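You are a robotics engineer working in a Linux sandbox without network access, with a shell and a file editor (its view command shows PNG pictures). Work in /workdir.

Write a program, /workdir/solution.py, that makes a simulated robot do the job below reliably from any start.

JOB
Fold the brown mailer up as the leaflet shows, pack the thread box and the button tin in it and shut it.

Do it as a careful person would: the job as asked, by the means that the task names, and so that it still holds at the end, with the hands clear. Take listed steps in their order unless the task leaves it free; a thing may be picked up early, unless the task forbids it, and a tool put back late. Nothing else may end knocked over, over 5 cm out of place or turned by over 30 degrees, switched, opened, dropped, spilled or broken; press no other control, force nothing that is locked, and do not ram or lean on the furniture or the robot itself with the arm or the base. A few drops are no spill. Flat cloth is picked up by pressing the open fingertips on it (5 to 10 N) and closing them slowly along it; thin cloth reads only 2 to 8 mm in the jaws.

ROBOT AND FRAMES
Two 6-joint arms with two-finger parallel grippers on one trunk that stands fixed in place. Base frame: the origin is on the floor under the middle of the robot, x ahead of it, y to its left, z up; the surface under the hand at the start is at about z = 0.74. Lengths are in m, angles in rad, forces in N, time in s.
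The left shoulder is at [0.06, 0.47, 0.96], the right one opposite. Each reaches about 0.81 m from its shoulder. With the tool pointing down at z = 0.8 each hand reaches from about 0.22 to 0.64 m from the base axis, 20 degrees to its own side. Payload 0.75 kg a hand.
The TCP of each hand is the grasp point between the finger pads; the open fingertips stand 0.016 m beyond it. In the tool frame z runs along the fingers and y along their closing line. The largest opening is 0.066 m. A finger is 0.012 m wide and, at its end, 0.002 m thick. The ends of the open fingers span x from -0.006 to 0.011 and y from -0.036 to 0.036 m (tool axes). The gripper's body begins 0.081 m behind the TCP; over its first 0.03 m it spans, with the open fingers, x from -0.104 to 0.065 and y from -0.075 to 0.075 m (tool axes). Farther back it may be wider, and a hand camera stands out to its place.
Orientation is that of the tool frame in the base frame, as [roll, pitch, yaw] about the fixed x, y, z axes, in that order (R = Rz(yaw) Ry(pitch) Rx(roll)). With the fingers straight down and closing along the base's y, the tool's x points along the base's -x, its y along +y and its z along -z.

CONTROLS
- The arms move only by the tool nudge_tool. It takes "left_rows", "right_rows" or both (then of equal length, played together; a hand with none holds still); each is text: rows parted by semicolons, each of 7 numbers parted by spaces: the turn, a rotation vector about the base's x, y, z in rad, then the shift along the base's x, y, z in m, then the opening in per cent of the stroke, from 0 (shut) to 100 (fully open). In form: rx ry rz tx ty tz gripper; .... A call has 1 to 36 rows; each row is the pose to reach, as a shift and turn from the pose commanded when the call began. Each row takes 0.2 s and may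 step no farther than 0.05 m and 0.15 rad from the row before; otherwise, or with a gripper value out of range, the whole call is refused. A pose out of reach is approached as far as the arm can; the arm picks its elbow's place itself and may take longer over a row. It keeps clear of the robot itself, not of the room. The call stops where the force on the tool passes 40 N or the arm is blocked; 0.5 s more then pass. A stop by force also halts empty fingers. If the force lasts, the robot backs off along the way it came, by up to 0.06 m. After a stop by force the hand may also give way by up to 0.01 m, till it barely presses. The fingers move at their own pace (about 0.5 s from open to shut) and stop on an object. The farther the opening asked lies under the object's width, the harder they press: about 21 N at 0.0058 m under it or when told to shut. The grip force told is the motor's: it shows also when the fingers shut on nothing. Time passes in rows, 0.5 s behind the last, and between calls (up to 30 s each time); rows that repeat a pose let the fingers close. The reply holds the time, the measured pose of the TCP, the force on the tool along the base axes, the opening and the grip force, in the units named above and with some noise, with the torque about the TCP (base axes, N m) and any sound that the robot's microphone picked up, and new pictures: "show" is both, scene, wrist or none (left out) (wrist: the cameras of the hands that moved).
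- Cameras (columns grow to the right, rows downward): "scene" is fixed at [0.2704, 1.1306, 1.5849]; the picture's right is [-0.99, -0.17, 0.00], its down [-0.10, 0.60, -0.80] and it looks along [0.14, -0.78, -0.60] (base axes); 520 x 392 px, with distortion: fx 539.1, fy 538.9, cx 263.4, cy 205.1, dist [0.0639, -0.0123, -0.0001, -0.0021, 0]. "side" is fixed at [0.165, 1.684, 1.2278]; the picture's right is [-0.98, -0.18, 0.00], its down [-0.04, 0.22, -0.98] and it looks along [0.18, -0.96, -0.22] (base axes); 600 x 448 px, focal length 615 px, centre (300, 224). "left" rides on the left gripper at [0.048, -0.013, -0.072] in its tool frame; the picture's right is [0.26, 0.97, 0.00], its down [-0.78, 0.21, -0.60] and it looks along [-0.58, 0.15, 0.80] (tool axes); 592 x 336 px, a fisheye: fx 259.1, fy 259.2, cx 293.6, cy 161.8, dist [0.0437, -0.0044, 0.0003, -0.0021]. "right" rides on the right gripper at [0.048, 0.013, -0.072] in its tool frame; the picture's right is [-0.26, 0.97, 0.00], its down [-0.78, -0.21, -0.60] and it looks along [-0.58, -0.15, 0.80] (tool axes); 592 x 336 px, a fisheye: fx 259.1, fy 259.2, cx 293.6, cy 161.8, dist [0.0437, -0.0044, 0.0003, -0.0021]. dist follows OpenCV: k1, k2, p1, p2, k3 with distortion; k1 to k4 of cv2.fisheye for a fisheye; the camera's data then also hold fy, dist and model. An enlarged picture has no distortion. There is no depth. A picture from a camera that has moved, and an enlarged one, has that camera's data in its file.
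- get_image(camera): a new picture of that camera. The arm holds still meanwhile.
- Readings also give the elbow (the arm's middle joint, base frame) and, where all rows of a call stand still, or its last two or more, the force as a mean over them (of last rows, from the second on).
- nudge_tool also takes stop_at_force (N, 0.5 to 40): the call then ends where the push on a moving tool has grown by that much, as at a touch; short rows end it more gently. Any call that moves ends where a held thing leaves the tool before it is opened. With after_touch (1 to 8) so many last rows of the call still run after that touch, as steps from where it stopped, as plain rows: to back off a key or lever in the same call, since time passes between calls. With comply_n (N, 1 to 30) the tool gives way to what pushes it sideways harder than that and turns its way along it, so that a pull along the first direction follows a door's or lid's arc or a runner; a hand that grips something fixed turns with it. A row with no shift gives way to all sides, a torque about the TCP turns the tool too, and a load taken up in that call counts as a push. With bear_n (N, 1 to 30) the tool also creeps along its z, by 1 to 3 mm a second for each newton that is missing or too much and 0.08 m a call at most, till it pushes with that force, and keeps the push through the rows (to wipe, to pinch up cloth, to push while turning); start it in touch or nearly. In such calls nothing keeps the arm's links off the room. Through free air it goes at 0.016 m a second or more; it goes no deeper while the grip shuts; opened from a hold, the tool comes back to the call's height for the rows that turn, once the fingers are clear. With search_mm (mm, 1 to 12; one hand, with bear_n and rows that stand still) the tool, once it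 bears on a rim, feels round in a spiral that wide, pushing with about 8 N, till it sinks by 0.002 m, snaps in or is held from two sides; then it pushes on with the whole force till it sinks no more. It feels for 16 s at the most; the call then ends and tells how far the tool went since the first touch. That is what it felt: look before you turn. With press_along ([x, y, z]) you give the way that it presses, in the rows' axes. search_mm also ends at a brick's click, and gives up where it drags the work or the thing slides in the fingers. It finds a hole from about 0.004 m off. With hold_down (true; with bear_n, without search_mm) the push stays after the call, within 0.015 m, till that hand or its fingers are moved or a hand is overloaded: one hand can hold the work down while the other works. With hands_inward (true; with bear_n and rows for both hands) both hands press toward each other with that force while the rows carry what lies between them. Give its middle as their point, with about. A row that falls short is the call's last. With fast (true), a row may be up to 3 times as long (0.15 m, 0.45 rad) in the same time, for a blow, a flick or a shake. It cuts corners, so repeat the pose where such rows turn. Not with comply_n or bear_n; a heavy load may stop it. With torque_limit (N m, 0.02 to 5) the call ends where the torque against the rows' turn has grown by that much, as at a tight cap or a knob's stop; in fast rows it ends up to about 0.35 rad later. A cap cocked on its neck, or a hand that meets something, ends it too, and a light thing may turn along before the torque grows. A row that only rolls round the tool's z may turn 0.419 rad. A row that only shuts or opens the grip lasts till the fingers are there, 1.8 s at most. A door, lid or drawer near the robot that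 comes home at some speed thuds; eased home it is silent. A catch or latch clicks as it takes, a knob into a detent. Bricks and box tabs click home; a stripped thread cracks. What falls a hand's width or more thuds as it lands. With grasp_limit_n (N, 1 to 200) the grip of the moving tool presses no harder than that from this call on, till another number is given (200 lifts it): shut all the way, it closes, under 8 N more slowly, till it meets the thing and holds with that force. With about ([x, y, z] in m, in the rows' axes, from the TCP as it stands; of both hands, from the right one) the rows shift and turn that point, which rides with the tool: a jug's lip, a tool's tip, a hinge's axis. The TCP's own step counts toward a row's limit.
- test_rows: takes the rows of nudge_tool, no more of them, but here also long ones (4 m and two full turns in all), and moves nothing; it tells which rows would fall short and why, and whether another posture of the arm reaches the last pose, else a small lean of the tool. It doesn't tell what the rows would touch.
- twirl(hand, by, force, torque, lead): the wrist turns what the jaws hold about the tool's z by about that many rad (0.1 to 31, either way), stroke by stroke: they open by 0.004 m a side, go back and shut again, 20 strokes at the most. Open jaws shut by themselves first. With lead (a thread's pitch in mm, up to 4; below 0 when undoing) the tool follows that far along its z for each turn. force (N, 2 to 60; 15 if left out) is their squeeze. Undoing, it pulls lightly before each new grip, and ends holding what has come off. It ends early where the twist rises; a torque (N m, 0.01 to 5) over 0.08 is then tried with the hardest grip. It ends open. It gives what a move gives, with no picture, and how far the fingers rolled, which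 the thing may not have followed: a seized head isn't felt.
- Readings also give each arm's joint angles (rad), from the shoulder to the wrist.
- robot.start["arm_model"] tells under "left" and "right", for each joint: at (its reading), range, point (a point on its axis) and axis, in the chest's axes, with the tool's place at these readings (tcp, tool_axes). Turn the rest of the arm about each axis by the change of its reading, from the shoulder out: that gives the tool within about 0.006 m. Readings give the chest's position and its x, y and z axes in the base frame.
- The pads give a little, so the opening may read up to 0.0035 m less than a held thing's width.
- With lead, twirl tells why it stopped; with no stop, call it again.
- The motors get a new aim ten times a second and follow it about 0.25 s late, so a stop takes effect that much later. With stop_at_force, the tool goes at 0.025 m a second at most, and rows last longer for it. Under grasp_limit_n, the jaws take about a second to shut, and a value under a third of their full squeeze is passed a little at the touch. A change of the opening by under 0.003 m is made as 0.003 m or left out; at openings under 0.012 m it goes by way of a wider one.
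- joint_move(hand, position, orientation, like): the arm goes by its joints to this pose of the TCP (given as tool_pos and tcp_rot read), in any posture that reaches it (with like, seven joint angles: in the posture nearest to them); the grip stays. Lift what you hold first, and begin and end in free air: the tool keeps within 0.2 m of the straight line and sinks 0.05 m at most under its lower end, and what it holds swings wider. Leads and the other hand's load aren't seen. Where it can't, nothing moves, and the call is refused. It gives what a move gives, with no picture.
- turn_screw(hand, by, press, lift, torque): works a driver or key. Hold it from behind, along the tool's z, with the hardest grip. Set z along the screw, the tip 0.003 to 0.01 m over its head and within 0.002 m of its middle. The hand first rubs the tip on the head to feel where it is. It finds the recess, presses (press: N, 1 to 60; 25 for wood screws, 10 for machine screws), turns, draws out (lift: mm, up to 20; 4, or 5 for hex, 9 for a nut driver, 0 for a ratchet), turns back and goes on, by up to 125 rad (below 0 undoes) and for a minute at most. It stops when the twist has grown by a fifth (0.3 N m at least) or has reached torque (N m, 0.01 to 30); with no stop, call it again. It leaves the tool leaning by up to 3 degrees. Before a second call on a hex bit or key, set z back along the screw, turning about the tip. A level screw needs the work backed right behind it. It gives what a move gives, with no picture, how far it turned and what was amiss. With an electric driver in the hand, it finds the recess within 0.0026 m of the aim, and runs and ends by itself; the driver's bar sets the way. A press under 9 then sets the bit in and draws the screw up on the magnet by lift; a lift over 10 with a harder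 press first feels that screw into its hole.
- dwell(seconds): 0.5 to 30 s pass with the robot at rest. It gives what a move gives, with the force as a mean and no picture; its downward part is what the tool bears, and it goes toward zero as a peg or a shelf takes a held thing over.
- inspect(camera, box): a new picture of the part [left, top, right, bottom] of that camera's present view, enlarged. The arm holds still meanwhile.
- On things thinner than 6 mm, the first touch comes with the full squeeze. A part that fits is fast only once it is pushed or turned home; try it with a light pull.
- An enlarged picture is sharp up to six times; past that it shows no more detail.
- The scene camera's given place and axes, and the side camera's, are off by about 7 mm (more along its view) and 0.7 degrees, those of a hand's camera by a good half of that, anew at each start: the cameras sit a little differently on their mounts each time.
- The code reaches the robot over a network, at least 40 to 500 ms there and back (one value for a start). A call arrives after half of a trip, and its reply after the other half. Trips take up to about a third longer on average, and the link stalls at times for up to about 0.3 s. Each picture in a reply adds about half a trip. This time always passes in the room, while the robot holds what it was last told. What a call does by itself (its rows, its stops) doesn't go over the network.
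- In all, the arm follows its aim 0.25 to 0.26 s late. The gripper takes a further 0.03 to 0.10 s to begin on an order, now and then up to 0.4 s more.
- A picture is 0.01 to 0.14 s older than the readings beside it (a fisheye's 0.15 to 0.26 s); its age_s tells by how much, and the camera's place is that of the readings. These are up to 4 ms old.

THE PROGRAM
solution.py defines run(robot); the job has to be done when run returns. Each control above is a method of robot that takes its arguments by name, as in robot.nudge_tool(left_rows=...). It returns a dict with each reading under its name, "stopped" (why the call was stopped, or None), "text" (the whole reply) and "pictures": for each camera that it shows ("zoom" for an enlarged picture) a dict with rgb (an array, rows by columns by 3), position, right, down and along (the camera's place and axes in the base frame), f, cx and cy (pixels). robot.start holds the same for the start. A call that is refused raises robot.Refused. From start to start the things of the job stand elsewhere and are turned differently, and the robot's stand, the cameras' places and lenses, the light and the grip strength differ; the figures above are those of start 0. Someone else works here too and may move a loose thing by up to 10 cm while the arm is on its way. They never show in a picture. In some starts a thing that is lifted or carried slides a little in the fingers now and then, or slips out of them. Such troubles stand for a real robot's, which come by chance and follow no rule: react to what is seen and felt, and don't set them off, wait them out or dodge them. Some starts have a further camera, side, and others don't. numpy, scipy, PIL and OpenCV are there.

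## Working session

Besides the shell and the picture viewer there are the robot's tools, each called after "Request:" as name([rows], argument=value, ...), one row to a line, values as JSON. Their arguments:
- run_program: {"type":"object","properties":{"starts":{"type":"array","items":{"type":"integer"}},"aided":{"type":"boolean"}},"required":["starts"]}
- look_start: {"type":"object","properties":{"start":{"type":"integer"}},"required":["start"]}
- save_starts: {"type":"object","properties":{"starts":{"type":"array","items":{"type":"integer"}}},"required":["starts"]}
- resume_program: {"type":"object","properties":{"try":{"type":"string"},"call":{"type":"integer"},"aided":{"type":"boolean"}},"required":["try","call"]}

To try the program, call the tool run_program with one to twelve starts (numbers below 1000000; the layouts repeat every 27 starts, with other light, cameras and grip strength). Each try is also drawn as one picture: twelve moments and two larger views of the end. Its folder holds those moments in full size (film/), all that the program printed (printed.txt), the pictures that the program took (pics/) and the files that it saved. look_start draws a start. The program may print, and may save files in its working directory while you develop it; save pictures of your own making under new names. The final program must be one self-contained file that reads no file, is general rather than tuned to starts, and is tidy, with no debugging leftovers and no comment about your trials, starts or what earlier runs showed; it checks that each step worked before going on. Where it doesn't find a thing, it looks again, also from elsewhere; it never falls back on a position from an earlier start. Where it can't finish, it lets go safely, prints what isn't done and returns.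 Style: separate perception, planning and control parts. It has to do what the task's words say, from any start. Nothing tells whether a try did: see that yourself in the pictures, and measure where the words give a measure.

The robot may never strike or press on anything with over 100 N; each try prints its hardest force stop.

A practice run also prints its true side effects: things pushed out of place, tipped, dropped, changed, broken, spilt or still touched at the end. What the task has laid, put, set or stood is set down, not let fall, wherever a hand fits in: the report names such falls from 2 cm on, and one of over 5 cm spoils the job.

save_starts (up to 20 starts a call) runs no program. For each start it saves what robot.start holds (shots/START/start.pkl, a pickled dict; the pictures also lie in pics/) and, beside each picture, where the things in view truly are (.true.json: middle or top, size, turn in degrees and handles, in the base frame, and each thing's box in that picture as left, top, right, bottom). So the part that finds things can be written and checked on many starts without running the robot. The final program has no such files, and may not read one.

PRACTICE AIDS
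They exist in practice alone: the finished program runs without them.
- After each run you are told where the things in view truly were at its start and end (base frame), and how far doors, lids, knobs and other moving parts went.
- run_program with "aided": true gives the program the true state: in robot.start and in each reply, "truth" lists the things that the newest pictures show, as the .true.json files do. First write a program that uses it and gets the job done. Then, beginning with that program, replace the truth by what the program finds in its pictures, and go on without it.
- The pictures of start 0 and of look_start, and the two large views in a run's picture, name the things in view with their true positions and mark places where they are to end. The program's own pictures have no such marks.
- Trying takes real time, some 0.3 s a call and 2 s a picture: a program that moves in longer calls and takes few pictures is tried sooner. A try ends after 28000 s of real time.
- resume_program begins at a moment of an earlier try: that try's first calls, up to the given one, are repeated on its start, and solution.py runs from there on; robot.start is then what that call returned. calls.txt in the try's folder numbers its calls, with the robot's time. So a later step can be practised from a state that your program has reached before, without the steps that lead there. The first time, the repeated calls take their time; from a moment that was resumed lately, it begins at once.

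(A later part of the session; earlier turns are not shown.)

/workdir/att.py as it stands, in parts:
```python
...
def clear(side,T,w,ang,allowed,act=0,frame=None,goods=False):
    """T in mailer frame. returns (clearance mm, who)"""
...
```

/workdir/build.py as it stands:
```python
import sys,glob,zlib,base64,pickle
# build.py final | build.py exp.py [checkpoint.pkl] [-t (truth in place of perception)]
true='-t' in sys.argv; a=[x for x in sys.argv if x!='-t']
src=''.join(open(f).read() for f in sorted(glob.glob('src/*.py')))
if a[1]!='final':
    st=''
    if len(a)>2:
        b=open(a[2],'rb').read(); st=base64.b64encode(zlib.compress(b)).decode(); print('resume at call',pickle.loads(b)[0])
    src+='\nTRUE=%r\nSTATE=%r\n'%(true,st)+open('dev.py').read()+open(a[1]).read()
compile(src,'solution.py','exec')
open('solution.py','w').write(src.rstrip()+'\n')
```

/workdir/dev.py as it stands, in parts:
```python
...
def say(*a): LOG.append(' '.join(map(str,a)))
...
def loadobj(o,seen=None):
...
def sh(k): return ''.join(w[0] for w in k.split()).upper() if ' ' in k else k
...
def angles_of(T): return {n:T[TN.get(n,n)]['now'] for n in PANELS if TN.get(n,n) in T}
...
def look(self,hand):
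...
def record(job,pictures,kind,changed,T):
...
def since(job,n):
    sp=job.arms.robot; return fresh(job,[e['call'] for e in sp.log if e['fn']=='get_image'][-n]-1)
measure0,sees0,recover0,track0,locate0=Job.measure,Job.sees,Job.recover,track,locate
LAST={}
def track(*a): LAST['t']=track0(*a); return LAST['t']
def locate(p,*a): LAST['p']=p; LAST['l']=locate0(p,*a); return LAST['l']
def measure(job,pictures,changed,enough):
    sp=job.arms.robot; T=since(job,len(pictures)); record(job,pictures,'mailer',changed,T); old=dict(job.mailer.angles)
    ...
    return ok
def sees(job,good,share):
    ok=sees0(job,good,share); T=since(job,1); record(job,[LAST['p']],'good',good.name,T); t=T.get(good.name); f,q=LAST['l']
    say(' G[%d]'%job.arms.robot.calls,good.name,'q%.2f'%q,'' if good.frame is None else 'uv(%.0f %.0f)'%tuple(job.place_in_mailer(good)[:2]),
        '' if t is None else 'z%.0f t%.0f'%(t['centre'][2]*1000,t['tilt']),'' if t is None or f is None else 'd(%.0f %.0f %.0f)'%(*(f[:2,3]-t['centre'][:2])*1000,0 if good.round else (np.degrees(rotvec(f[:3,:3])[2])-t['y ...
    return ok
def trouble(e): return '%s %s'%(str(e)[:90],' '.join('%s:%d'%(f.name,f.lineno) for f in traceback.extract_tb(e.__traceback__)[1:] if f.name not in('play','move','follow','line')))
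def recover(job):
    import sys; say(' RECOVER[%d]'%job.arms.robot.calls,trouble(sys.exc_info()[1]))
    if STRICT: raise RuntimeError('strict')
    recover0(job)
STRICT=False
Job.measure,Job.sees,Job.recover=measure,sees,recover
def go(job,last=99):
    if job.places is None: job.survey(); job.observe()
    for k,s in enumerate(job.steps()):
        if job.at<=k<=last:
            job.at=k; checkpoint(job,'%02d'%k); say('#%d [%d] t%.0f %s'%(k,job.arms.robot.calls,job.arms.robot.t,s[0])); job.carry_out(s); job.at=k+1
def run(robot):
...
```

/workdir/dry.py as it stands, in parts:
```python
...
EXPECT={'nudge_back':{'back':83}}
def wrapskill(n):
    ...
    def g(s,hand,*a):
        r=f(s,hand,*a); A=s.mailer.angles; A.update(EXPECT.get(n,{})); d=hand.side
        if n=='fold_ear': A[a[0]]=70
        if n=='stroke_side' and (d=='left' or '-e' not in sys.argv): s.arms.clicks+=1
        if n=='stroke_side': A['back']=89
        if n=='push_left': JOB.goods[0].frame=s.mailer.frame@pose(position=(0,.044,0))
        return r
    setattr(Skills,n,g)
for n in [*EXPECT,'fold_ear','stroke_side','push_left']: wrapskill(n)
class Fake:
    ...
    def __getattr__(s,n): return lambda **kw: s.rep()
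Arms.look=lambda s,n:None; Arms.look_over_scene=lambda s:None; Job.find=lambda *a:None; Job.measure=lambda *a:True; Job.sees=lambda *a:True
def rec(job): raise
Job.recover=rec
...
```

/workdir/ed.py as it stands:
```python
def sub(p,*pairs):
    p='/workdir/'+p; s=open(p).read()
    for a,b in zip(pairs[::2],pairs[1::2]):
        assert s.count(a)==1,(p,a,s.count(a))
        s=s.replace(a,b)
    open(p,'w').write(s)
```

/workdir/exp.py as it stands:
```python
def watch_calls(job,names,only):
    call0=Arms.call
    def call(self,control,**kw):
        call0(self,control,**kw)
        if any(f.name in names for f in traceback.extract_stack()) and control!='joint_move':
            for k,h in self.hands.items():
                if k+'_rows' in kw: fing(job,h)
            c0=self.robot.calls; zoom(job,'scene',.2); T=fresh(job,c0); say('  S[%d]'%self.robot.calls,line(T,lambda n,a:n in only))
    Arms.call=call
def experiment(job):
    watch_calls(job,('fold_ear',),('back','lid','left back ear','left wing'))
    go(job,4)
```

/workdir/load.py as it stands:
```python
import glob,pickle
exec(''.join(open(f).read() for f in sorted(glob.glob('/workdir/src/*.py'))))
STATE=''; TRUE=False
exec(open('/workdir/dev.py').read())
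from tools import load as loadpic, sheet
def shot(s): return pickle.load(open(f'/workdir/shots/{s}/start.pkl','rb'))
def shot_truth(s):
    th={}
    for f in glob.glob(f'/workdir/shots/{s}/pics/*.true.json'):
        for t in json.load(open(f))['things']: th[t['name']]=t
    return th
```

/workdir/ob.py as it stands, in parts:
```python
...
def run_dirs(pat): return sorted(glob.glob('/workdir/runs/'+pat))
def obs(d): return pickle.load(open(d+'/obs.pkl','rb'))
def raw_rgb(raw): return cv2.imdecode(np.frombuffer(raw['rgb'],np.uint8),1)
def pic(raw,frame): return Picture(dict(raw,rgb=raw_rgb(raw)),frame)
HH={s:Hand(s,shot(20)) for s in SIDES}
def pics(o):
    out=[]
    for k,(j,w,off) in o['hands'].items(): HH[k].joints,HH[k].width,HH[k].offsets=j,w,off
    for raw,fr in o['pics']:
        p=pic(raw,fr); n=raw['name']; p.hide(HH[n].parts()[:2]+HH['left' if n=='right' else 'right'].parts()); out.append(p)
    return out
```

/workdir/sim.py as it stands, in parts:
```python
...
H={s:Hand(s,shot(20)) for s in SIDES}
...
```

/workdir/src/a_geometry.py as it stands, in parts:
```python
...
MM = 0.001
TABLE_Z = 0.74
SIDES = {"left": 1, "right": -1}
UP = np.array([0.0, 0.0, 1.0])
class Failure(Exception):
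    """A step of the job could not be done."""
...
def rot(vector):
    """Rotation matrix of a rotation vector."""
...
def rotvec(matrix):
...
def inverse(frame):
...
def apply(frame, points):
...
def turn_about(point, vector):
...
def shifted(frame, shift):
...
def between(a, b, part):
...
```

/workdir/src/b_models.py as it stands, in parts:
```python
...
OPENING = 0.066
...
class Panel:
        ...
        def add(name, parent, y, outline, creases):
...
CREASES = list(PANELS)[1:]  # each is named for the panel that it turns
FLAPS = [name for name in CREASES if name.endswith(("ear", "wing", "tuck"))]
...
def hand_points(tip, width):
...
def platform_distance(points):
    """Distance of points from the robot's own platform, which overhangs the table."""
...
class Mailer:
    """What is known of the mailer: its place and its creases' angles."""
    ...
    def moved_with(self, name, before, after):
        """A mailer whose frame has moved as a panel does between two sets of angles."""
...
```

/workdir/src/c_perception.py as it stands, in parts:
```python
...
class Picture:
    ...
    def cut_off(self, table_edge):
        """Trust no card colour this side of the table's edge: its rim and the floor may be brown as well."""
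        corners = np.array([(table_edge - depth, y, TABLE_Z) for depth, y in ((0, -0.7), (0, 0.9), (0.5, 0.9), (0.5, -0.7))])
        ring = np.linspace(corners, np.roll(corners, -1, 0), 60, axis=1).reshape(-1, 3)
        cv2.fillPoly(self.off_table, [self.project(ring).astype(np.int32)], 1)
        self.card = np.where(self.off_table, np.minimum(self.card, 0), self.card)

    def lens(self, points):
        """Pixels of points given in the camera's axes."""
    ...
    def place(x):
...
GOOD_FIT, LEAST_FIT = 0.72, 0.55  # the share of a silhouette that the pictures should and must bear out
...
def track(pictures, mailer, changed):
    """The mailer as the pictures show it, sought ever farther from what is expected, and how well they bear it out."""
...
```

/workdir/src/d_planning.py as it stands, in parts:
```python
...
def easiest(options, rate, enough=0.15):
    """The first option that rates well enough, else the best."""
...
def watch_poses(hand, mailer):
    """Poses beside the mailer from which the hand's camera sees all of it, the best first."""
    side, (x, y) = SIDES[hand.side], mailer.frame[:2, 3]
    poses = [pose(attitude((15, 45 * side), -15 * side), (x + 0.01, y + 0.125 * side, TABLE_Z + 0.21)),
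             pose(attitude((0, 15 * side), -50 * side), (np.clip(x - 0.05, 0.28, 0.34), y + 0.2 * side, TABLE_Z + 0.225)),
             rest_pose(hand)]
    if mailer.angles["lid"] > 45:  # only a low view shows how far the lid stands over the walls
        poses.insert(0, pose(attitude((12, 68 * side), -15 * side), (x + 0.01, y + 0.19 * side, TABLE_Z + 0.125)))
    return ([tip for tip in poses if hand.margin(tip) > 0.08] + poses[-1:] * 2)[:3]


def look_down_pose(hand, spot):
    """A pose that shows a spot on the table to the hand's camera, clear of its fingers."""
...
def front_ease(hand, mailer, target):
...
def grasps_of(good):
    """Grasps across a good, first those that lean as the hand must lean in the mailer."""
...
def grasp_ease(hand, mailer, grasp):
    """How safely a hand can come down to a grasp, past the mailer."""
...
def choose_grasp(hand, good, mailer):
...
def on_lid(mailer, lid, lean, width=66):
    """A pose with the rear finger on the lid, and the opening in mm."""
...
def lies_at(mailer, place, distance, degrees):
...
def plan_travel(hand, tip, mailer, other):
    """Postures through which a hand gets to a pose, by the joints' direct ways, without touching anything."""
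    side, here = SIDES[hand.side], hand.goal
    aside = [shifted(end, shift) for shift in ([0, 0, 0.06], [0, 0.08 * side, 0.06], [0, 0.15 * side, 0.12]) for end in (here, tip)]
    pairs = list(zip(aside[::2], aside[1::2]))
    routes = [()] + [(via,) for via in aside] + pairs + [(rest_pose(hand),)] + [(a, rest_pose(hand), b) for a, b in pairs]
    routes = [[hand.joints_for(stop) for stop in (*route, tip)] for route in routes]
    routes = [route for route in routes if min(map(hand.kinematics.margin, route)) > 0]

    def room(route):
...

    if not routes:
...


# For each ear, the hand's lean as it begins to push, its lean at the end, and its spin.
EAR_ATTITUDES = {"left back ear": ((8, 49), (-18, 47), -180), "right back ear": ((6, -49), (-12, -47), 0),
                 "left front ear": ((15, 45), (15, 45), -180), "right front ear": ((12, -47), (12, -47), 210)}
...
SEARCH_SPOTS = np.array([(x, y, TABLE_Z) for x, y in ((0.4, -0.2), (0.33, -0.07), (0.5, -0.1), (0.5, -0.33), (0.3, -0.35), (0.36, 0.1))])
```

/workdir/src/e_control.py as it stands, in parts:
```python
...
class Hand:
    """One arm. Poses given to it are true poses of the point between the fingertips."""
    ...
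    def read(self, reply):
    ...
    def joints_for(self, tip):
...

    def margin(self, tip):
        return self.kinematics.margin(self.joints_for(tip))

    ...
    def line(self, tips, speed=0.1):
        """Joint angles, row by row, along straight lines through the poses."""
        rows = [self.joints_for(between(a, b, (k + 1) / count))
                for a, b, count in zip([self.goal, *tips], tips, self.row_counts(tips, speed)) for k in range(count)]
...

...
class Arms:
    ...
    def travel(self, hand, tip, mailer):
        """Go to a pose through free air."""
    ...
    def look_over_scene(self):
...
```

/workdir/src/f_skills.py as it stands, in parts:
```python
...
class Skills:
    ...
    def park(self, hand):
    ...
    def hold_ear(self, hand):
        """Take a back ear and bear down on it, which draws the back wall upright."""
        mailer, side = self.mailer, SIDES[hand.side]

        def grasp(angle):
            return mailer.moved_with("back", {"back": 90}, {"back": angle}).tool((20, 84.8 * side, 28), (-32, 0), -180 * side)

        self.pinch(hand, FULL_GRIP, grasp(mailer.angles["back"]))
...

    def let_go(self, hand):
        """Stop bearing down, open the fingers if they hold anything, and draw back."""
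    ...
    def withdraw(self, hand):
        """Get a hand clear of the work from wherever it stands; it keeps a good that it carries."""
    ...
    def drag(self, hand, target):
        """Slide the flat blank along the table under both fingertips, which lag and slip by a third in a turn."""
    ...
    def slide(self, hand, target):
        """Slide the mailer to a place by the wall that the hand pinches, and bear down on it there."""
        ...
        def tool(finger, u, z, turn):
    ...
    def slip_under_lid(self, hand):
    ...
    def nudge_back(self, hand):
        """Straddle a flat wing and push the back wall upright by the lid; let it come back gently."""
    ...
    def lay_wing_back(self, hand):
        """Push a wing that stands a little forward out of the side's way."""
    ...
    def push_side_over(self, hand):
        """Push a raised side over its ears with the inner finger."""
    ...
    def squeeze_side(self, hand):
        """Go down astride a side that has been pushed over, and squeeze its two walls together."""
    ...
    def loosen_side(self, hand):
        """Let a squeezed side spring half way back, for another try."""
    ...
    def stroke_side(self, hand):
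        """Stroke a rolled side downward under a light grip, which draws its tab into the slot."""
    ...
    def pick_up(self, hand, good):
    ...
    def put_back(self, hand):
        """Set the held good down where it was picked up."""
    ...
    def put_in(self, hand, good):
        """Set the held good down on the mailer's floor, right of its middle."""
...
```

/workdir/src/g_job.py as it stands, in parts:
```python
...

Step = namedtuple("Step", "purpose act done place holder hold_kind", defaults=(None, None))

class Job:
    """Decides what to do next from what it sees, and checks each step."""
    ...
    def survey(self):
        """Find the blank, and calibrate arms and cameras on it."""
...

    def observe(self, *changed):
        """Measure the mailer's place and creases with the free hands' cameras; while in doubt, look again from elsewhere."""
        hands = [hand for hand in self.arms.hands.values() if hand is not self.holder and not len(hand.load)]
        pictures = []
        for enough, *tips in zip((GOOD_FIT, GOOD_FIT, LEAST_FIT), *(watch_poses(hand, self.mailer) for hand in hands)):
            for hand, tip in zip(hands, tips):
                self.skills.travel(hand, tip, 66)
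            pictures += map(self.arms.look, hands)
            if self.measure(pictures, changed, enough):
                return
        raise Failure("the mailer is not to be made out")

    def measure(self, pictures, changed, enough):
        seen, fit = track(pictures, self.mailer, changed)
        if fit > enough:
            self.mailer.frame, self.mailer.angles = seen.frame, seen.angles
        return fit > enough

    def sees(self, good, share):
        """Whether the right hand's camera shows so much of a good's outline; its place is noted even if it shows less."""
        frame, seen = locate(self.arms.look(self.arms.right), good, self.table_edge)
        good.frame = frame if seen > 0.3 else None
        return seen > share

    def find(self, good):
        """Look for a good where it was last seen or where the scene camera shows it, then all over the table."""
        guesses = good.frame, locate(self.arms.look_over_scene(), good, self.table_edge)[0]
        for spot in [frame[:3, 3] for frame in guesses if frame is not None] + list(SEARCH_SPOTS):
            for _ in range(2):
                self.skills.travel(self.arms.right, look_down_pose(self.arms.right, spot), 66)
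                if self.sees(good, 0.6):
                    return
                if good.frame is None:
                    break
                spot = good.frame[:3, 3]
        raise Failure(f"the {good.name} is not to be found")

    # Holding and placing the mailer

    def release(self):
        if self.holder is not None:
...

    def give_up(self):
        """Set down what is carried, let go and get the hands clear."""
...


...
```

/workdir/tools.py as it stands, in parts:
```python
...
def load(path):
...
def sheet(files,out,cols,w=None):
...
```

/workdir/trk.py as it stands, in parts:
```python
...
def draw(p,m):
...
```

```bash
cd /workdir && python - <<'E'
s=open('src/g_job.py').read()
a=s.index('    def observe(self, *changed):'); b=s.index('    def give_up(self):')
new='''    def observe(self, *changed):
        """Measure the mailer's place, and the named creases and goods, with the free hands' cameras.
        While in doubt, look again from elsewhere."""
        if all(hand is self.holder or len(hand.load) for hand in self.arms.hands.values()):
            self.release()
        hands = [hand for hand in self.arms.hands.values() if hand is not self.holder and not len(hand.load)]
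        pictures = []
        for enough, *tips in zip((GOOD_FIT, GOOD_FIT, LEAST_FIT), *(watch_poses(hand, self.mailer) for hand in hands)):
            for hand, tip in zip(hands, tips):
                self.skills.travel(hand, tip, 66)
            pictures += [self.arms.look(hand).cut_off(self.table_edge) for hand in hands]
            if self.measure(pictures, [name for name in CREASES if name in changed], enough):
                break
        else:
            raise Failure("the mailer is not to be made out")
        for good in self.goods:
            if good.name in changed:
                self.note(good, pictures)

    def measure(self, pictures, changed, enough):
        seen, fit = track(pictures, self.mailer, changed)
        if fit > enough:
            self.mailer.frame, self.mailer.angles = seen.frame, seen.angles
        return fit > enough

    def note(self, good, pictures):
        """Note where the pictures show a good; returns the share of its outline that they show."""
        frame, share = max((locate(picture, good, self.table_edge) for picture in pictures), key=lambda fit: fit[1])
        good.frame = frame if share > 0.3 else None
        return share

    def sees(self, good):
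        return self.note(good, [self.arms.look(self.arms.right)]) > 0.6

    def find(self, good):
        """Look for a good where it was last seen or where the scene camera shows it, then all over the table."""
        guesses = good.frame, locate(self.arms.look_over_scene(), good, self.table_edge)[0]
        for spot in [frame[:3, 3] for frame in guesses if frame is not None] + list(SEARCH_SPOTS):
            for _ in range(2):
                self.skills.travel(self.arms.right, look_down_pose(self.arms.right, spot), 66)
                if self.sees(good) or self.is_packed(good):
                    return
                if good.frame is None:
                    break
                spot = good.frame[:3, 3]
        raise Failure(f"the {good.name} is not to be found")

    def place_in_mailer(self, good):
        return np.full(3, np.inf) if good.frame is None else apply(inverse(self.mailer.frame), good.frame[:3, 3]) / MM

    def is_packed(self, good):
        return (np.abs(self.place_in_mailer(good)[:2]) < (36, 66)).all()

    # Holding and placing the mailer

    def release(self):
        if self.holder is not None:
            hand, self.holder = self.holder, None
            self.skills.let_go(hand)

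    def take_hold(self, hand, kind):
        self.release()
        getattr(self.skills, f"hold_{kind}")(hand)
        self.holder, self.hold_kind = hand, kind

    def hold(self, hand, kind, place):
        """Take hold of the mailer and check it; a hand that has its front wall also slides it to the place."""
        if (self.holder, self.hold_kind) != (hand, kind):
            self.free_hands()
            self.take_hold(hand, kind)
        if kind == "front":
            self.skills.slide(hand, place)
        expected = self.mailer.frame
        self.observe()
        if not lies_at(self.mailer, expected, 0.014, 8):
            self.free_hands()

    def free_hands(self):
        if self.holder is not None:
            self.release()
            self.observe()

    def bring(self, place, hand):
        """Move the mailer to a place, with this hand if it can."""
        if self.mailer.angles["front"] < 60:
            self.free_hands()
            self.skills.park(self.arms.right)
            self.skills.drag(self.arms.left, place)
            self.observe()
        else:
            hands = [hand for hand in (hand, self.arms.other(hand)) if not len(hand.load)]
            hand = easiest(hands, lambda hand: front_ease(hand, self.mailer, place), 0.1)
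            self.hold(hand, "front", place)

    def prepare(self, place, holder, kind, exactly=False):
        """Have the mailer lie at a place, held by that hand in that way."""
        if exactly and not lies_at(self.mailer, place, 0.008, 3):
            self.bring(place, holder or self.arms.left)
        for _ in range(6):
            held = (self.holder, self.hold_kind) == (holder, kind)
            if not lies_at(self.mailer, place, 0.02, 8) or (kind == "front" and not held):
                self.bring(place, holder or self.arms.left)
            elif holder is None:
                return self.free_hands()
            elif not held:
                self.hold(holder, kind, place)
            else:
                return
        raise Failure("the mailer does not stay in its place")

    def recover(self, changed):
        """After a try that went wrong, draw both hands back and see how things stand."""
        self.holder = None
        for hand in self.arms.hands.values():
            self.skills.withdraw(hand)
        try:
            self.observe(*changed, *(() if self.locked else ("front", "back")))
        except Failure:
            self.observe(*changed, *CREASES)

    # Steps

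    def lift_back(self):
        self.skills.slip_under_lid(self.arms.left)
        self.take_hold(self.arms.right, "floor")
        self.skills.lift_back(self.arms.left)

    def raise_side(self, hand):
        if self.mailer.angles[f"{hand.side} wing"] > 3.5 and self.locked:
            self.skills.lay_wing_back(hand)
        self.skills.raise_side(hand)

    def roll_side(self, hand):
        """Roll a side in till its tab clicks. It can only do so while the back wall stands upright."""
        arms, skills, other = self.arms, self.skills, self.arms.other(hand)
        if self.mailer.angles["back"] < 86 and not self.locked:
            skills.nudge_back(hand)
            self.observe("back")
            if self.mailer.angles["back"] < 83:
                self.hold(other, "ear", None)
        clicks, panels = arms.clicks, [f"{hand.side} {panel}" for panel in ("outer", "top", "inner")]
        skills.push_side_over(hand)
        self.mailer.angles.update(zip(panels, (52, 34, 72)))  # where the side springs back to without a click
        for attempt in range(3):
            if attempt and self.hold_kind != "ear":
                self.take_hold(other, "ear")
            if attempt:
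                skills.loosen_side(hand)
            skills.squeeze_side(hand)
            if arms.clicks == clicks:
                skills.stroke_side(hand)
            if arms.clicks > clicks:
                self.locked.add(hand.side)
                self.mailer.angles.update(dict.fromkeys(panels, 90), front=88, back=89)
                break
        skills.let_go(hand)

    def fetch(self, good):
        """Pick a good up; if the mailer stands too near it, the other hand takes that aside meanwhile."""
        hand = self.arms.right
        if max(grasp_ease(hand, self.mailer, grasp) for grasp in grasps_of(good)) < 0.08:
            self.hold(self.arms.left, "front", self.places[1])
        self.skills.travel(hand, shifted(choose_grasp(hand, good, self.mailer), 0.08 * UP), 66)
        if not self.sees(good):
            self.find(good)
        self.skills.pick_up(hand, good)
        if self.holder is not None:
            self.skills.travel(hand, shifted(hand.goal, [0, -0.1, 0.03]))
            self.skills.slide(self.holder, self.places[2])

    def pack(self, good):
        hand = self.arms.right
        if not len(hand.load):
            self.find(good)
            if self.is_packed(good):
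                return
            self.fetch(good)
        self.observe()
        self.skills.put_in(hand, good)

    def fold_wing(self, hand):
        self.skills.fold_wing(hand)
        self.release()  # only the other hand's camera sees this wing

    def shut_lid(self):
        self.skills.park(self.arms.right)
        self.skills.shut_lid(self.arms.left)

    def press_lid(self):
        hand = self.arms.left
        self.skills.travel(hand, shifted(on_lid(self.mailer, self.mailer.angles["lid"], 5)[0], 0.02 * UP), 66)
        self.skills.press_lid(hand)

    def steps(self):
        """The job in the leaflet's order."""
        left, right, skills, (box, tin) = self.arms.left, self.arms.right, self.skills, self.goods

        def fold(purpose, act, changed, least, *setting):
            return Step(purpose, act, changed, lambda: self.mailer.angles[changed[0]] > least, *setting)

        def ears(hand, holder):
            return [fold(f"fold the {hand.side} {end} ear in", partial(skills.fold_ear, hand, end),
                         [f"{hand.side} {end} ear", "back"], 55, 1, holder, "front") for end in ("back", "front")]

        def side(hand, holder, place):
            outer = f"{hand.side} outer"
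            return [fold(f"raise the {hand.side} side", partial(self.raise_side, hand), [outer], 30, place, holder, "front"),
                    Step(f"roll the {hand.side} side in", partial(self.roll_side, hand), [outer],
                         lambda: hand.side in self.locked, 2, holder, "front")]

        def pack(good):
            return Step(f"pack the {good.name}", partial(self.pack, good), [good.name], partial(self.is_packed, good), 2)

        def wing(hand, holder):
            return fold(f"fold the {hand.side} wing in", partial(self.fold_wing, hand), [f"{hand.side} wing"], 76, 2, holder, "side")

        return [
            fold("prise the front wall up", partial(skills.prise_front, left), ["front"], 10, 0, right, "flat"),
            fold("fold the front wall", partial(skills.fold_front, left), ["front"], 66, 0, right, "flat"),
            fold("lift the back wall", self.lift_back, ["back", "left wing"], 28, 1, right, "front"),
            fold("fold the back wall", partial(skills.fold_back, left), ["back", "lid"], 72, 1, right, "flat"),
            *ears(left, right),
            *ears(right, left),
            *side(right, left, 1),
            *side(left, right, 2),
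            pack(box),
            Step("make room for the button tin", partial(skills.push_left, right), [box.name],
                 lambda: 33 < self.place_in_mailer(box)[1] < 66, 2),
            pack(tin),
            wing(left, right),
            fold("fold the tuck flap in", partial(skills.fold_tuck, right), ["tuck"], 45, 2, left, "side"),
            wing(right, left),
            fold("shut the lid", self.shut_lid, ["lid"], 66, 2),
            fold("press the lid home", self.press_lid, ["lid"], 84),
        ]

    def carry_out(self, step, before=None):
        """Try a step till it is seen to be done; a try that fails may also have undone the step before."""
        trouble = "it did not hold"
        for attempt in range(4):
            if step.done():
                return
            try:
                if attempt and before is not None:
                    self.carry_out(before)
                if step.place is not None:
                    self.prepare(self.places[step.place], step.holder, step.hold_kind, attempt > 0)
                step.act()
                self.observe(*step.changed)
            except Failure as failure:
                trouble = failure
            else:
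                if step.done():
                    return
            self.recover(step.changed)
        if not step.done():
            raise Failure(trouble)

'''
s=s[:a]+new+s[b:]
s=s.replace('Step = namedtuple("Step", "purpose act done place holder hold_kind", defaults=(None, None))','''# `changed` names the creases and goods to look at after `act`; `place` numbers one of the work places.
Step = namedtuple("Step", "purpose act changed done place holder hold_kind", defaults=(None, None, None))''')
a=s.index('    def give_up(self):')
s=s[:a]+'''    def clear_hands(self):
        """Set down what is carried, let go and get the hands clear."""
        for hand in self.arms.hands.values():
            with suppress(Failure):
                self.skills.withdraw(hand)
                if len(hand.load):
                    self.skills.put_back(hand)
                self.skills.park(hand)


def run(robot):
    job = Job(robot)
    steps, before = job.steps(), None
    try:
        job.survey()
        job.observe()
        while steps:
            job.carry_out(steps[0], before)
            before = steps.pop(0)
        print("The mailer is folded, packed and shut.")
    except Failure as failure:
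        print(f"Stopped, because {failure}. Not done: {'; '.join(step.purpose for step in steps)}.")
    job.clear_hands()
'''
open('src/g_job.py','w').write(s)
from ed import sub
sub('src/c_perception.py','''np.minimum(self.card, 0), self.card)
''','''np.minimum(self.card, 0), self.card)
        return self
''')
sub('dev.py',
'measure0,sees0,recover0,track0,locate0=Job.measure,Job.sees,Job.recover,track,locate','measure0,note0,recover0,track0,locate0=Job.measure,Job.note,Job.recover,track,locate',
"def locate(p,*a): LAST['p']=p; LAST['l']=locate0(p,*a); return LAST['l']\n",'',
"""def sees(job,good,share):
    ok=sees0(job,good,share); T=since(job,1); record(job,[LAST['p']],'good',good.name,T); t=T.get(good.name); f,q=LAST['l']""",
"""def note(job,good,pictures):
    ok=q=note0(job,good,pictures); T=since(job,len(pictures)); record(job,pictures,'good',good.name,T); t=T.get(good.name); f=good.frame""",
"""def recover(job):
    import sys; say(' RECOVER[%d]'%job.arms.robot.calls,trouble(sys.exc_info()[1]))""",
"""def recover(job,changed):
    import sys; e=sys._getframe(1).f_locals.get('trouble'); say(' RECOVER[%d]'%job.arms.robot.calls,trouble(e) if isinstance(e,Exception) else e)""",
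"    recover0(job)\n","    recover0(job,changed)\n",
"Job.measure,Job.sees,Job.recover=measure,sees,recover","""Job.measure,Job.note,Job.recover=measure,note,recover
Hand.anchored=True
def tell(n):
    f=getattr(Skills,n)
    def g(s,*a): say('  >',n,'[%d]'%s.arms.robot.calls); return f(s,*a)
    setattr(Skills,n,g)
for n in ('stroke_side','hold_ear','loosen_side','lay_wing_back','drag','put_back'): tell(n)""",
"""    for k,s in enumerate(job.steps()):
""","""    S=job.steps()
    for k,s in enumerate(S):
""",
"job.carry_out(s); job.at=k+1","job.carry_out(s,S[k-1] if k else None); job.at=k+1\n    if last==99: job.clear_hands()")
sub('ob.py',"out.append(p)","out.append(p.cut_off(o.get('edge',0.)))",
"def obs(d): return pickle.load(open(d+'/obs.pkl','rb'))","""def obs(d):
    O=pickle.load(open(d+'/obs.pkl','rb')); edge=loadobj(pickle.load(open(d+'/ck_end.pkl','rb'))[1]).table_edge
    for o in O: o['edge']=edge
    return O""")
sub('dry.py',"Arms.look=lambda s,n:None;","class NoPic:\n    def cut_off(s,e): return s\nArms.look=lambda s,n:NoPic(); Job.note=lambda *a:1;",
"def rec(job): raise","def rec(job,changed): raise sys._getframe(1).f_locals['trouble']",
"if n=='fold_ear': A[a[0]]=70","if n=='fold_ear': A['back']=72\n        if n=='fold_back': A['left wing']=8",
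"if n=='stroke_side' and (d=='left' or '-e' not in sys.argv): s.arms.clicks+=1","if n=='stroke_side' and (d=='left' or '-e' not in sys.argv or JOB.hold_kind=='ear'): s.arms.clicks+=1",
"[*EXPECT,'fold_ear',","[*EXPECT,'fold_back','fold_ear',")
open('exp.py','w').write('def experiment(job): go(job)\n')
E
python build.py exp.py; (python dry.py 12 -c -e > /tmp/d12.txt 2>&1 &) ; python dry.py 20 -c -e; sleep 5; cat /tmp/d12.txt
```

```text
  3 fold_back 1416  left margin 0.25 gap 90 rail/LW:-1
  3 fold_back 1428  left margin 0.35 gap 76 rail/lid:3 rail/tuck:-1 rail/LW:3
  4 fold_ear 1462  left margin 0.49 gap 107 cam/LW:2
  6 fold_ear 1459 T right margin 0.05 gap 141 
20 FAILURE step 6 the right hand cannot reach [0.5 0.1 0.8] [('rec', 33), ('carry_out', 1938), ('g', 8), ('fold_ear', 1460), ('move', 1163), ('line', 1083)]
  3 fold_back 1416  left margin 0.25 gap 90 rail/LW:-1
  3 fold_back 1428  left margin 0.35 gap 76 rail/lid:3 rail/tuck:-1 rail/LW:2
  4 fold_ear 1462  left margin 0.50 gap 107 cam/LW:2
  6 fold_ear 1459 T right margin 0.04 gap 141 
12 FAILURE step 6 the right hand cannot reach [0.5 0.1 0.8] [('rec', 33), ('carry_out', 1938), ('g', 8), ('fold_ear', 1460), ('move', 1163), ('line', 1083)]
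```

```bash
cd /workdir && cat > /tmp/t.py <<'E'
from sim import *
import load
h=H['right']; print(h.kinematics.limits.round(2).tolist())
np.set_printoptions(precision=2,suppress=True)
for x,y in ((.37,.215),(.385,.225)):
  for back in (88,72):
    M=Mailer(place(x,y)); M.angles.update({'front':90,'back':back,'right back ear':-16})
    print(x,back)
    for first,spin in (((6,-49),0),((-4,-49),0),((-12,-47),0),((6,-55),0),((0,-55),0),((6,-49),180),((6,-49),-30),((6,-49),30)):
        EAR_ATTITUDES['right back ear']=(first,(-12,-47),spin)
        b=partial(beside_ear,h,M,'back'); way=[b(-16,70,27),b(-16,38,27),b(-16),b(10),b(35),b(60),b(120),b(158)]
        print('  ',first,spin,' '.join('%.2f'%h.margin(t) for t in way),h.joints_for(way[1]))
E
PYTHONPATH=. python /tmp/t.py
```

```text
Traceback (most recent call last):
  File "/tmp/t.py", line 1, in <module>
    from sim import *
  File "/workdir/sim.py", line 1, in <module>
    from load import *
  File "/workdir/load.py", line 2, in <module>
    exec(''.join(open(f).read() for f in sorted(glob.glob('/workdir/src/*.py'))))
    ~~~~^^^^^^^^^^^^^^^^^^^^^^^^^^^^^^^^^^^^^^^^^^^^^^^^^^^^^^^^^^^^^^^^^^^^^^^^^
  File "<string>", line 6, in <module>
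ModuleNotFoundError: No module named 'cv2'
```

```bash
cd /workdir && cp /tmp/t.py t_tmp.py && python t_tmp.py
```

```text
[[-3.05, 3.05], [-1.82, 1.22], [0.03, 3.11], [-3.05, 3.05], [-1.83, 2.2], [-3.05, 3.05]]
0.37 88
   (6, -49) 0 0.05 -0.03 0.08 0.16 0.25 0.21 0.20 0.11 [0.77 1.25 0.66 0.92 0.87 0.28]
   (-4, -49) 0 0.16 0.10 0.17 0.23 0.27 0.21 0.20 0.11 [0.81 1.12 0.93 0.99 0.6  0.1 ]
   (-12, -47) 0 0.22 0.16 0.22 0.25 0.23 0.21 0.20 0.11 [0.85 1.06 1.04 0.98 0.42 0.06]
   (6, -55) 0 0.06 -0.01 0.08 0.16 0.25 0.21 0.20 0.11 [0.75 1.23 0.76 1.12 0.82 0.07]
   (0, -55) 0 0.12 0.06 0.14 0.20 0.26 0.21 0.20 0.11 [ 0.78  1.16  0.91  1.2   0.68 -0.07]
   (6, -49) 180 0.04 -0.00 0.06 -0.03 -0.04 0.03 0.16 0.12 [ 0.78  1.23  0.71  0.94  0.84 -2.89]
   (6, -49) -30 0.06 -0.03 0.08 0.17 0.25 0.21 0.20 0.11 [0.77 1.25 0.67 0.93 0.86 0.79]
   (6, -49) 30 0.05 -0.03 0.08 0.16 0.25 0.21 0.20 0.11 [ 0.77  1.25  0.65  0.92  0.87 -0.24]
0.37 72
   (6, -49) 0 0.05 -0.04 0.07 0.15 0.24 0.23 0.20 0.10 [0.77 1.26 0.63 0.91 0.88 0.29]
   (-4, -49) 0 0.16 0.09 0.16 0.22 0.27 0.23 0.20 0.10 [0.81 1.13 0.91 0.98 0.61 0.11]
   (-12, -47) 0 0.21 0.15 0.21 0.25 0.24 0.23 0.20 0.10 [0.85 1.07 1.03 0.97 0.43 0.07]
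   (6, -55) 0 0.05 -0.02 0.07 0.15 0.24 0.23 0.20 0.10 [0.75 1.24 0.74 1.11 0.83 0.08]
   (0, -55) 0 0.11 0.05 0.13 0.19 0.26 0.23 0.20 0.10 [ 0.77  1.17  0.89  1.19  0.68 -0.05]
   (6, -49) 180 0.04 -0.02 0.07 -0.02 -0.07 -0.04 0.21 0.11 [ 0.77  1.24  0.69  0.93  0.85 -2.88]
   (6, -49) -30 0.05 -0.04 0.07 0.15 0.24 0.23 0.20 0.10 [0.77 1.26 0.64 0.92 0.87 0.8 ]
   (6, -49) 30 0.05 -0.04 0.07 0.15 0.24 0.23 0.20 0.10 [ 0.77  1.27  0.63  0.91  0.88 -0.23]
0.385 88
   (6, -49) 0 -0.06 -1.00 -0.02 0.09 0.19 0.24 0.14 0.02 None
   (-4, -49) 0 0.09 0.01 0.11 0.17 0.22 0.24 0.14 0.02 [0.8  1.21 0.74 0.89 0.67 0.23]
   (-12, -47) 0 0.16 0.09 0.16 0.21 0.23 0.24 0.14 0.02 [0.84 1.13 0.89 0.85 0.48 0.2 ]
   (6, -55) 0 -0.04 -0.14 -0.00 0.10 0.19 0.24 0.14 0.02 [0.75 1.37 0.49 1.01 0.89 0.23]
   (0, -55) 0 0.05 -0.03 0.07 0.14 0.21 0.24 0.14 0.02 [0.77 1.25 0.72 1.09 0.73 0.07]
   (6, -49) 180 -0.03 -0.17 0.01 0.07 -0.02 -0.04 0.14 0.04 [ 0.77  1.39  0.37  0.83  0.96 -2.72]
   (6, -49) -30 -0.05 -1.00 -0.01 0.09 0.19 0.24 0.14 0.03 None
   (6, -49) 30 -0.06 -1.00 -0.02 0.09 0.19 0.24 0.14 0.02 None
0.385 72
   (6, -49) 0 -0.07 -1.00 -0.03 0.08 0.18 0.24 0.13 0.01 None
   (-4, -49) 0 0.08 0.00 0.09 0.16 0.21 0.24 0.13 0.01 [0.8  1.22 0.72 0.88 0.68 0.24]
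   (-12, -47) 0 0.15 0.08 0.15 0.20 0.23 0.24 0.13 0.01 [0.84 1.14 0.88 0.84 0.48 0.21]
   (6, -55) 0 -0.05 -0.17 -0.02 0.08 0.19 0.24 0.13 0.01 [0.75 1.39 0.44 1.   0.91 0.26]
   (0, -55) 0 0.04 -0.04 0.06 0.13 0.20 0.24 0.13 0.01 [0.77 1.26 0.7  1.08 0.73 0.09]
   (6, -49) 180 -0.04 -1.00 -0.01 0.08 0.01 0.02 0.14 0.02 None
   (6, -49) -30 -0.06 -1.00 -0.03 0.08 0.19 0.24 0.14 0.01 None
   (6, -49) 30 -0.07 -1.00 -0.04 0.08 0.18 0.24 0.13 0.00 None
```

```bash
cd /workdir && python - <<'E'
from ed import sub
sub('src/e_control.py',
'''    def margin(self, tip):''','''    def joints_near(self, tip):
        """Joint angles for a pose; at the end of the arm's reach, for that pose leaned a little."""
        joints = self.joints_for(tip)
        for lean in np.radians([2, 4, 6, 8]):
            if self.kinematics.margin(joints) > 0.04:
                break
            axes = [rot(UP * way) @ [lean, 0, 0] for way in np.radians(range(0, 360, 30))]
            joints = max((self.joints_for(turn_about(tip[:3, 3], axis) @ tip) for axis in axes), key=self.kinematics.margin)
        return joints

    def margin(self, tip):''',
'rows = [self.joints_for(between(a, b, (k + 1) / count))','rows = [self.joints_near(between(a, b, (k + 1) / count))')
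sub('src/d_planning.py','routes = [[hand.joints_for(stop) for stop in (*route, tip)] for route in routes]','routes = [[*map(hand.joints_for, route), hand.joints_near(tip)] for route in routes]',
'"right back ear": ((6, -49),','"right back ear": ((-2, -49),')
E
python build.py exp.py; (python dry.py 12 -c -e > /tmp/d12.txt 2>&1 &) ; python dry.py 20 -c -e; sleep 8; cat /tmp/d12.txt
```

```text
  3 fold_back 1426  left margin 0.25 gap 90 rail/LW:-1
  3 fold_back 1438  left margin 0.35 gap 76 rail/lid:3 rail/tuck:-1 rail/LW:3
  4 fold_ear 1472  left margin 0.49 gap 107 cam/LW:2
  6 fold_ear 1470  right margin 0.07 gap 181 rail/RW:3
  6 fold_ear 1472  right margin 0.10 gap 100 d405/RW:3
  7 fold_ear 1472  right margin 0.07 gap 78 
  7 fold_ear 1474  right margin 0.08 gap 86 
  9 squeeze_side 1501  right margin 0.32 gap 14 
  9 loosen_side 1510  right margin 0.32 gap 7 
  9 squeeze_side 1501  right margin 0.32 gap 7 
  9 squeeze_side 1502  right margin 0.24 gap 3 
  9 squeeze_side 1504  right margin 0.26 gap 6 
  18 press_lid 1638  left margin 0.72 gap 281 rail/tuck:-0
  18 press_lid 1639  left margin 0.74 gap 281 rail/tuck:2
  18 press_lid 1642  left margin 0.76 gap 263 rail/tuck:-1
20 done 707 s
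  3 fold_back 1426  left margin 0.25 gap 90 rail/LW:-1
  3 fold_back 1438  left margin 0.35 gap 76 rail/lid:3 rail/tuck:-1 rail/LW:2
  4 fold_ear 1472  left margin 0.50 gap 107 cam/LW:2
  6 fold_ear 1470  right margin 0.07 gap 181 rail/RW:3
  6 fold_ear 1472  right margin 0.10 gap 100 d405/RW:3
  7 fold_ear 1472  right margin 0.07 gap 78 
  7 fold_ear 1474  right margin 0.08 gap 86 
  9 squeeze_side 1501  right margin 0.32 gap 14 
  9 loosen_side 1510  right margin 0.31 gap 7 
  9 squeeze_side 1501  right margin 0.32 gap 7 
  9 squeeze_side 1502  right margin 0.24 gap 3 
  9 squeeze_side 1504  right margin 0.26 gap 6 
  18 press_lid 1638  left margin 0.70 gap 272 rail/tuck:0
  18 press_lid 1639  left margin 0.70 gap 274 rail/tuck:2
  18 press_lid 1642  left margin 0.72 gap 255 rail/tuck:-1
12 done 725 s
```

```bash
cd /workdir && python - <<'E'
from ed import sub
sub('src/f_skills.py',
'''        mailer, side = self.mailer, SIDES[hand.side]

        def grasp(angle):
            return mailer.moved_with("back", {"back": 90}, {"back": angle}).tool((20, 84.8 * side, 28), (-32, 0), -180 * side)
''','''        mailer, side, name = self.mailer, SIDES[hand.side], f"{hand.side} back ear"

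        def grasp(angle):  # the ear turned a little outward leaves room for the other hand
            ear = mailer.moved_with(name, {"back": 90, name: 90}, {"back": angle, name: 78})
            return ear.tool((20, 84.8 * side, 28), (-32, 0), -180 * side)
''')
sub('src/d_planning.py','"right back ear": ((-2, -49),','"right back ear": ((-2, -51),')
E
cat > trk2.py <<'E'
# trk2.py RUNPAT : tracker statistics against truth, anomalies only
from trk import *
for d in run_dirs(sys.argv[1]):
    D=[];Q=[];out=[]
    for k,o in enumerate(obs(d)):
        t=o['truth'].get('brown mailer')
        if o['kind']!='mailer' or not t or t['tilt']>5: continue
        A=angles_of(o['truth']); M=Mailer(o['frame'],{n:o['angles'][n] for n in CREASES})
        if any(abs(M.angles[n]-a)>25 and n not in o['changed'] for n,a in A.items() if n not in FLAPS): continue
        m,q=track(pics(o),M,o['changed']); e=np.r_[(m.frame[:2,3]-t['centre'][:2])*1000,np.degrees(rotvec(m.frame[:3,:3])[2])-t['yaw']-90]
        D.append(e);Q.append(q);out.append((k,o,q,e,' '.join('%s=%.0f/%.0f'%(sh(n),m.angles[n],a) for n,a in A.items() if abs(a-m.angles[n])>(5 if n in('front','back','lid') else 12))))
    med=np.median(D,0); print(d[-14:],len(D),'median',med.round(1),'mad',np.median(np.abs(D-med),0).round(1),'q',np.percentile(Q,[10,50]).round(2))
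    for k,o,q,e,s in out:
        if q<.72 or np.abs(e-med).max()>4 or s: print('  ',k,'#%d'%o['step'],''.join(x[0]['name'][0] for x in o['pics']),'q%.2f'%q,(e-med).round(0),s)
E
(python trk2.py '064_start35' > /tmp/a.txt 2>&1; python trk2.py '063_start8' >> /tmp/a.txt 2>&1) & python trk2.py '064_start12'; python trk2.py 064_start50; wait; cat /tmp/a.txt
```

```text
ns/064_start12 33 median [ 0.6 -1.3  0.1] mad [0.5 0.5 0.3] q [0.8 1. ]
   25 #2 l q0.82 [-5.  2.  0.] 
   29 #4 lr q0.93 [-1. -0. -0.] RFE=27/-1 RBE=12/-13
   33 #4 lr q0.16 [ 90. -25.  35.] front=20/82 back=103/15 lid=58/-0 tuck=120/1 LO=-19/0 RBE=12/-2 RW=108/1
   34 #4 lrlr q0.16 [72. 15. 41.] front=36/82 back=91/15 lid=80/-0 LO=18/0 LT=37/0 LI=115/0 LFE=77/-1 LBE=63/-2 LW=34/10 RT=28/-1 RBE=-26/-2 RW=-21/1
   35 #4 lrlrlr q0.14 [ 79. -33.  30.] front=8/82 back=2/15 lid=101/-0 tuck=146/1 LO=-24/0 LT=23/0 LI=29/0 LFE=24/-1 LBE=133/-2 LW=193/10 RI=100/-1 RBE=80/-2
ns/064_start50 46 median [ 1.  -3.  -0.8] mad [0.5 1.9 0.3] q [0.9 0.9]
   15 #4 l q0.88 [-0. -2. -0.] lid=-0/6
   16 #5 lr q0.94 [-1.  0. -0.] RT=-12/1 RI=13/0
   17 #5 l q0.93 [ 0. -1.  1.] RT=-12/1 RI=14/0
   18 #5 lr q0.95 [0. 0. 0.] RT=-12/1 RI=14/0
   19 #5 l q0.94 [-0. -2.  1.] RT=-12/1 RI=14/0
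   20 #5 l q0.93 [-1. -2.  0.] RT=-12/1 RI=14/0
   21 #5 lr q0.93 [-0.  0. -0.] RT=-12/1 RI=14/0
   22 #5 l q0.96 [-3. -1. -0.] RT=-12/1 RI=14/0
   23 #5 lr q0.94 [-0. -0.  0.] RT=-12/1 RI=14/0
   24 #5 l q0.94 [ 0. -2.  1.] RT=-13/1 RI=14/0
   25 #5 l q0.90 [-0. -2. -0.] RT=-12/1 RI=14/0
   26 #6 lr q0.95 [ 0. -0.  0.] RT=-12/1 RI=14/0
   29 #7 lr q0.95 [-0.  0.  0.] RT=-19/1
   32 #8 r q0.96 [ 0.  3. -0.] RI=19/1
   33 #9 r q0.90 [0. 2. 0.] RI=18/1
   34 #9 r q0.93 [1. 3. 0.] RI=17/1
   36 #9 lr q0.96 [-1. -0.  0.] RT=50/34 RI=50/72
   37 #9 r q0.89 [ 1.  5. -1.] RI=50/71
   38 #9 r q0.93 [ 0.  5. -1.] RI=50/71
   39 #9 lr q0.92 [-1.  1.  1.] RT=51/35 RI=47/70
   40 #9 r q0.96 [ 1.  4. -0.] RI=47/70
   41 #9 r q0.98 [-0.  5. -0.] RI=47/70
   43 #9 lr q0.78 [-1.  1.  0.] lid=17/5 RT=49/34 RI=56/71
   44 #9 r q0.97 [-0.  5. -1.] RI=55/71
   45 #9 r q1.00 [-2.  5.  0.] RI=56/71
   46 #9 r q0.85 [-2.  7. -1.] 
ns/064_start35 38 median [-6.1  2.2 -0.1] mad [0.4 0.4 0.3] q [0.8 1. ]
   34 #11 lr q0.90 [-2. -0. -1.] LT=-13/1 RBE=64/89
   35 #11 lr q0.63 [ 1. -1. -1.] RT=97/84 RFE=108/90
   36 #11 lrlr q0.82 [ 1. -1. -1.] RT=100/84 RFE=108/90
   37 #11 lrlrlr q0.79 [ 1. -0. -1.] RT=102/84 RFE=108/90
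uns/063_start8 37 median [-7.2  1.8 -0.3] mad [0.6 0.3 0.2] q [0.9 1. ]
   21 #6 r q0.70 [-2. -0.  0.] 
```

```bash
cd /workdir && cat > t_tmp.py <<'E'
from trk import *
o=obs('runs/064_start28')[-1]; job=loadobj(pickle.load(open('runs/064_start28/ck_end.pkl','rb'))[1]); ims=[]
for p,s in zip(pics(o),('left','right')):
    h=job.arms.hands[s]; M=job.mailer; M.angles['lid']=80
    for x in (.335,.385):
        M.frame[0,3]=x; t=watch_poses(h,M)[0]; q=h.joints_for(t); print(s,h.kinematics.margin(q),t[:3,3]*1000,hand_points(t,OPENING)[:,2].min(),platform_distance(hand_points(t,OPENING)))
    h.joints=q; p.frame=h.camera; print(apply(inverse(M.frame),p.frame[:3,3])*1000); ims.append(draw(p,M))
sheet(ims,'v/a.png',2)
E
python t_tmp.py
```

```text
left 0.7913836691845878 [345. 286. 865.] 0.8230099914315478 0.12783726652908534
left 0.7007137183478706 [395. 286. 865.] 0.8230099914315478 0.17682088541174198
[-19.6 277.1 157.2]
right 0.7050785897350077 [345. -94. 865.] 0.8230099914315478 0.12783726652908534
right 0.6160768493312537 [395. -94. 865.] 0.8230099914315478 0.17682088541174198
[ -23.1 -278.8  166.2]
```

View /workdir/v/a.png

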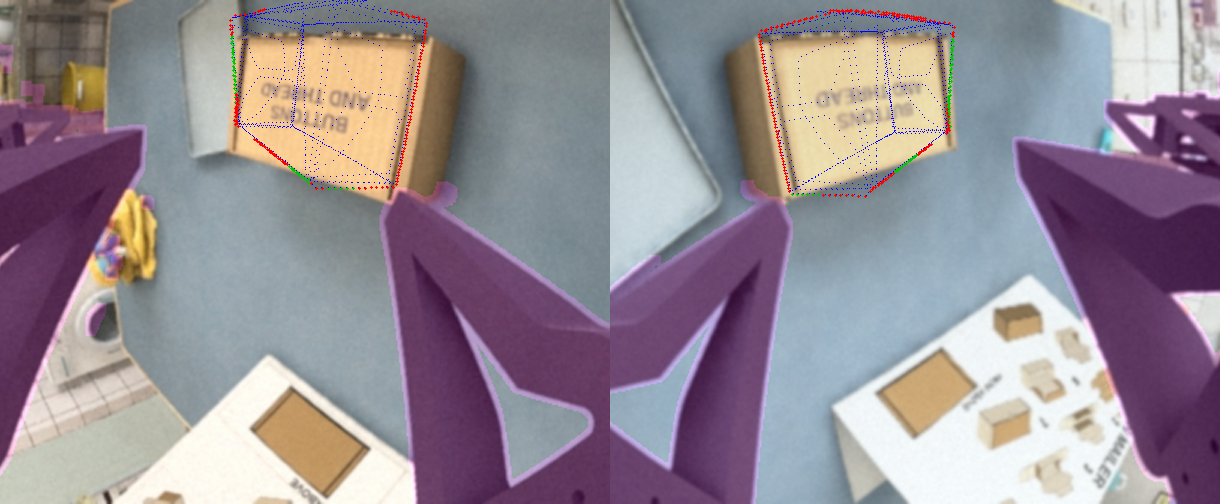

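```bash
cd /workdir && python - <<'E'
from ed import sub
sub('src/d_planning.py','(x + 0.01, y + 0.19 * side, TABLE_Z + 0.125)','(x - 0.005, y + 0.19 * side, TABLE_Z + 0.125)')
E
python build.py exp.py runs/064_start34/ck_04.pkl
```

```text
resume at call 177
```

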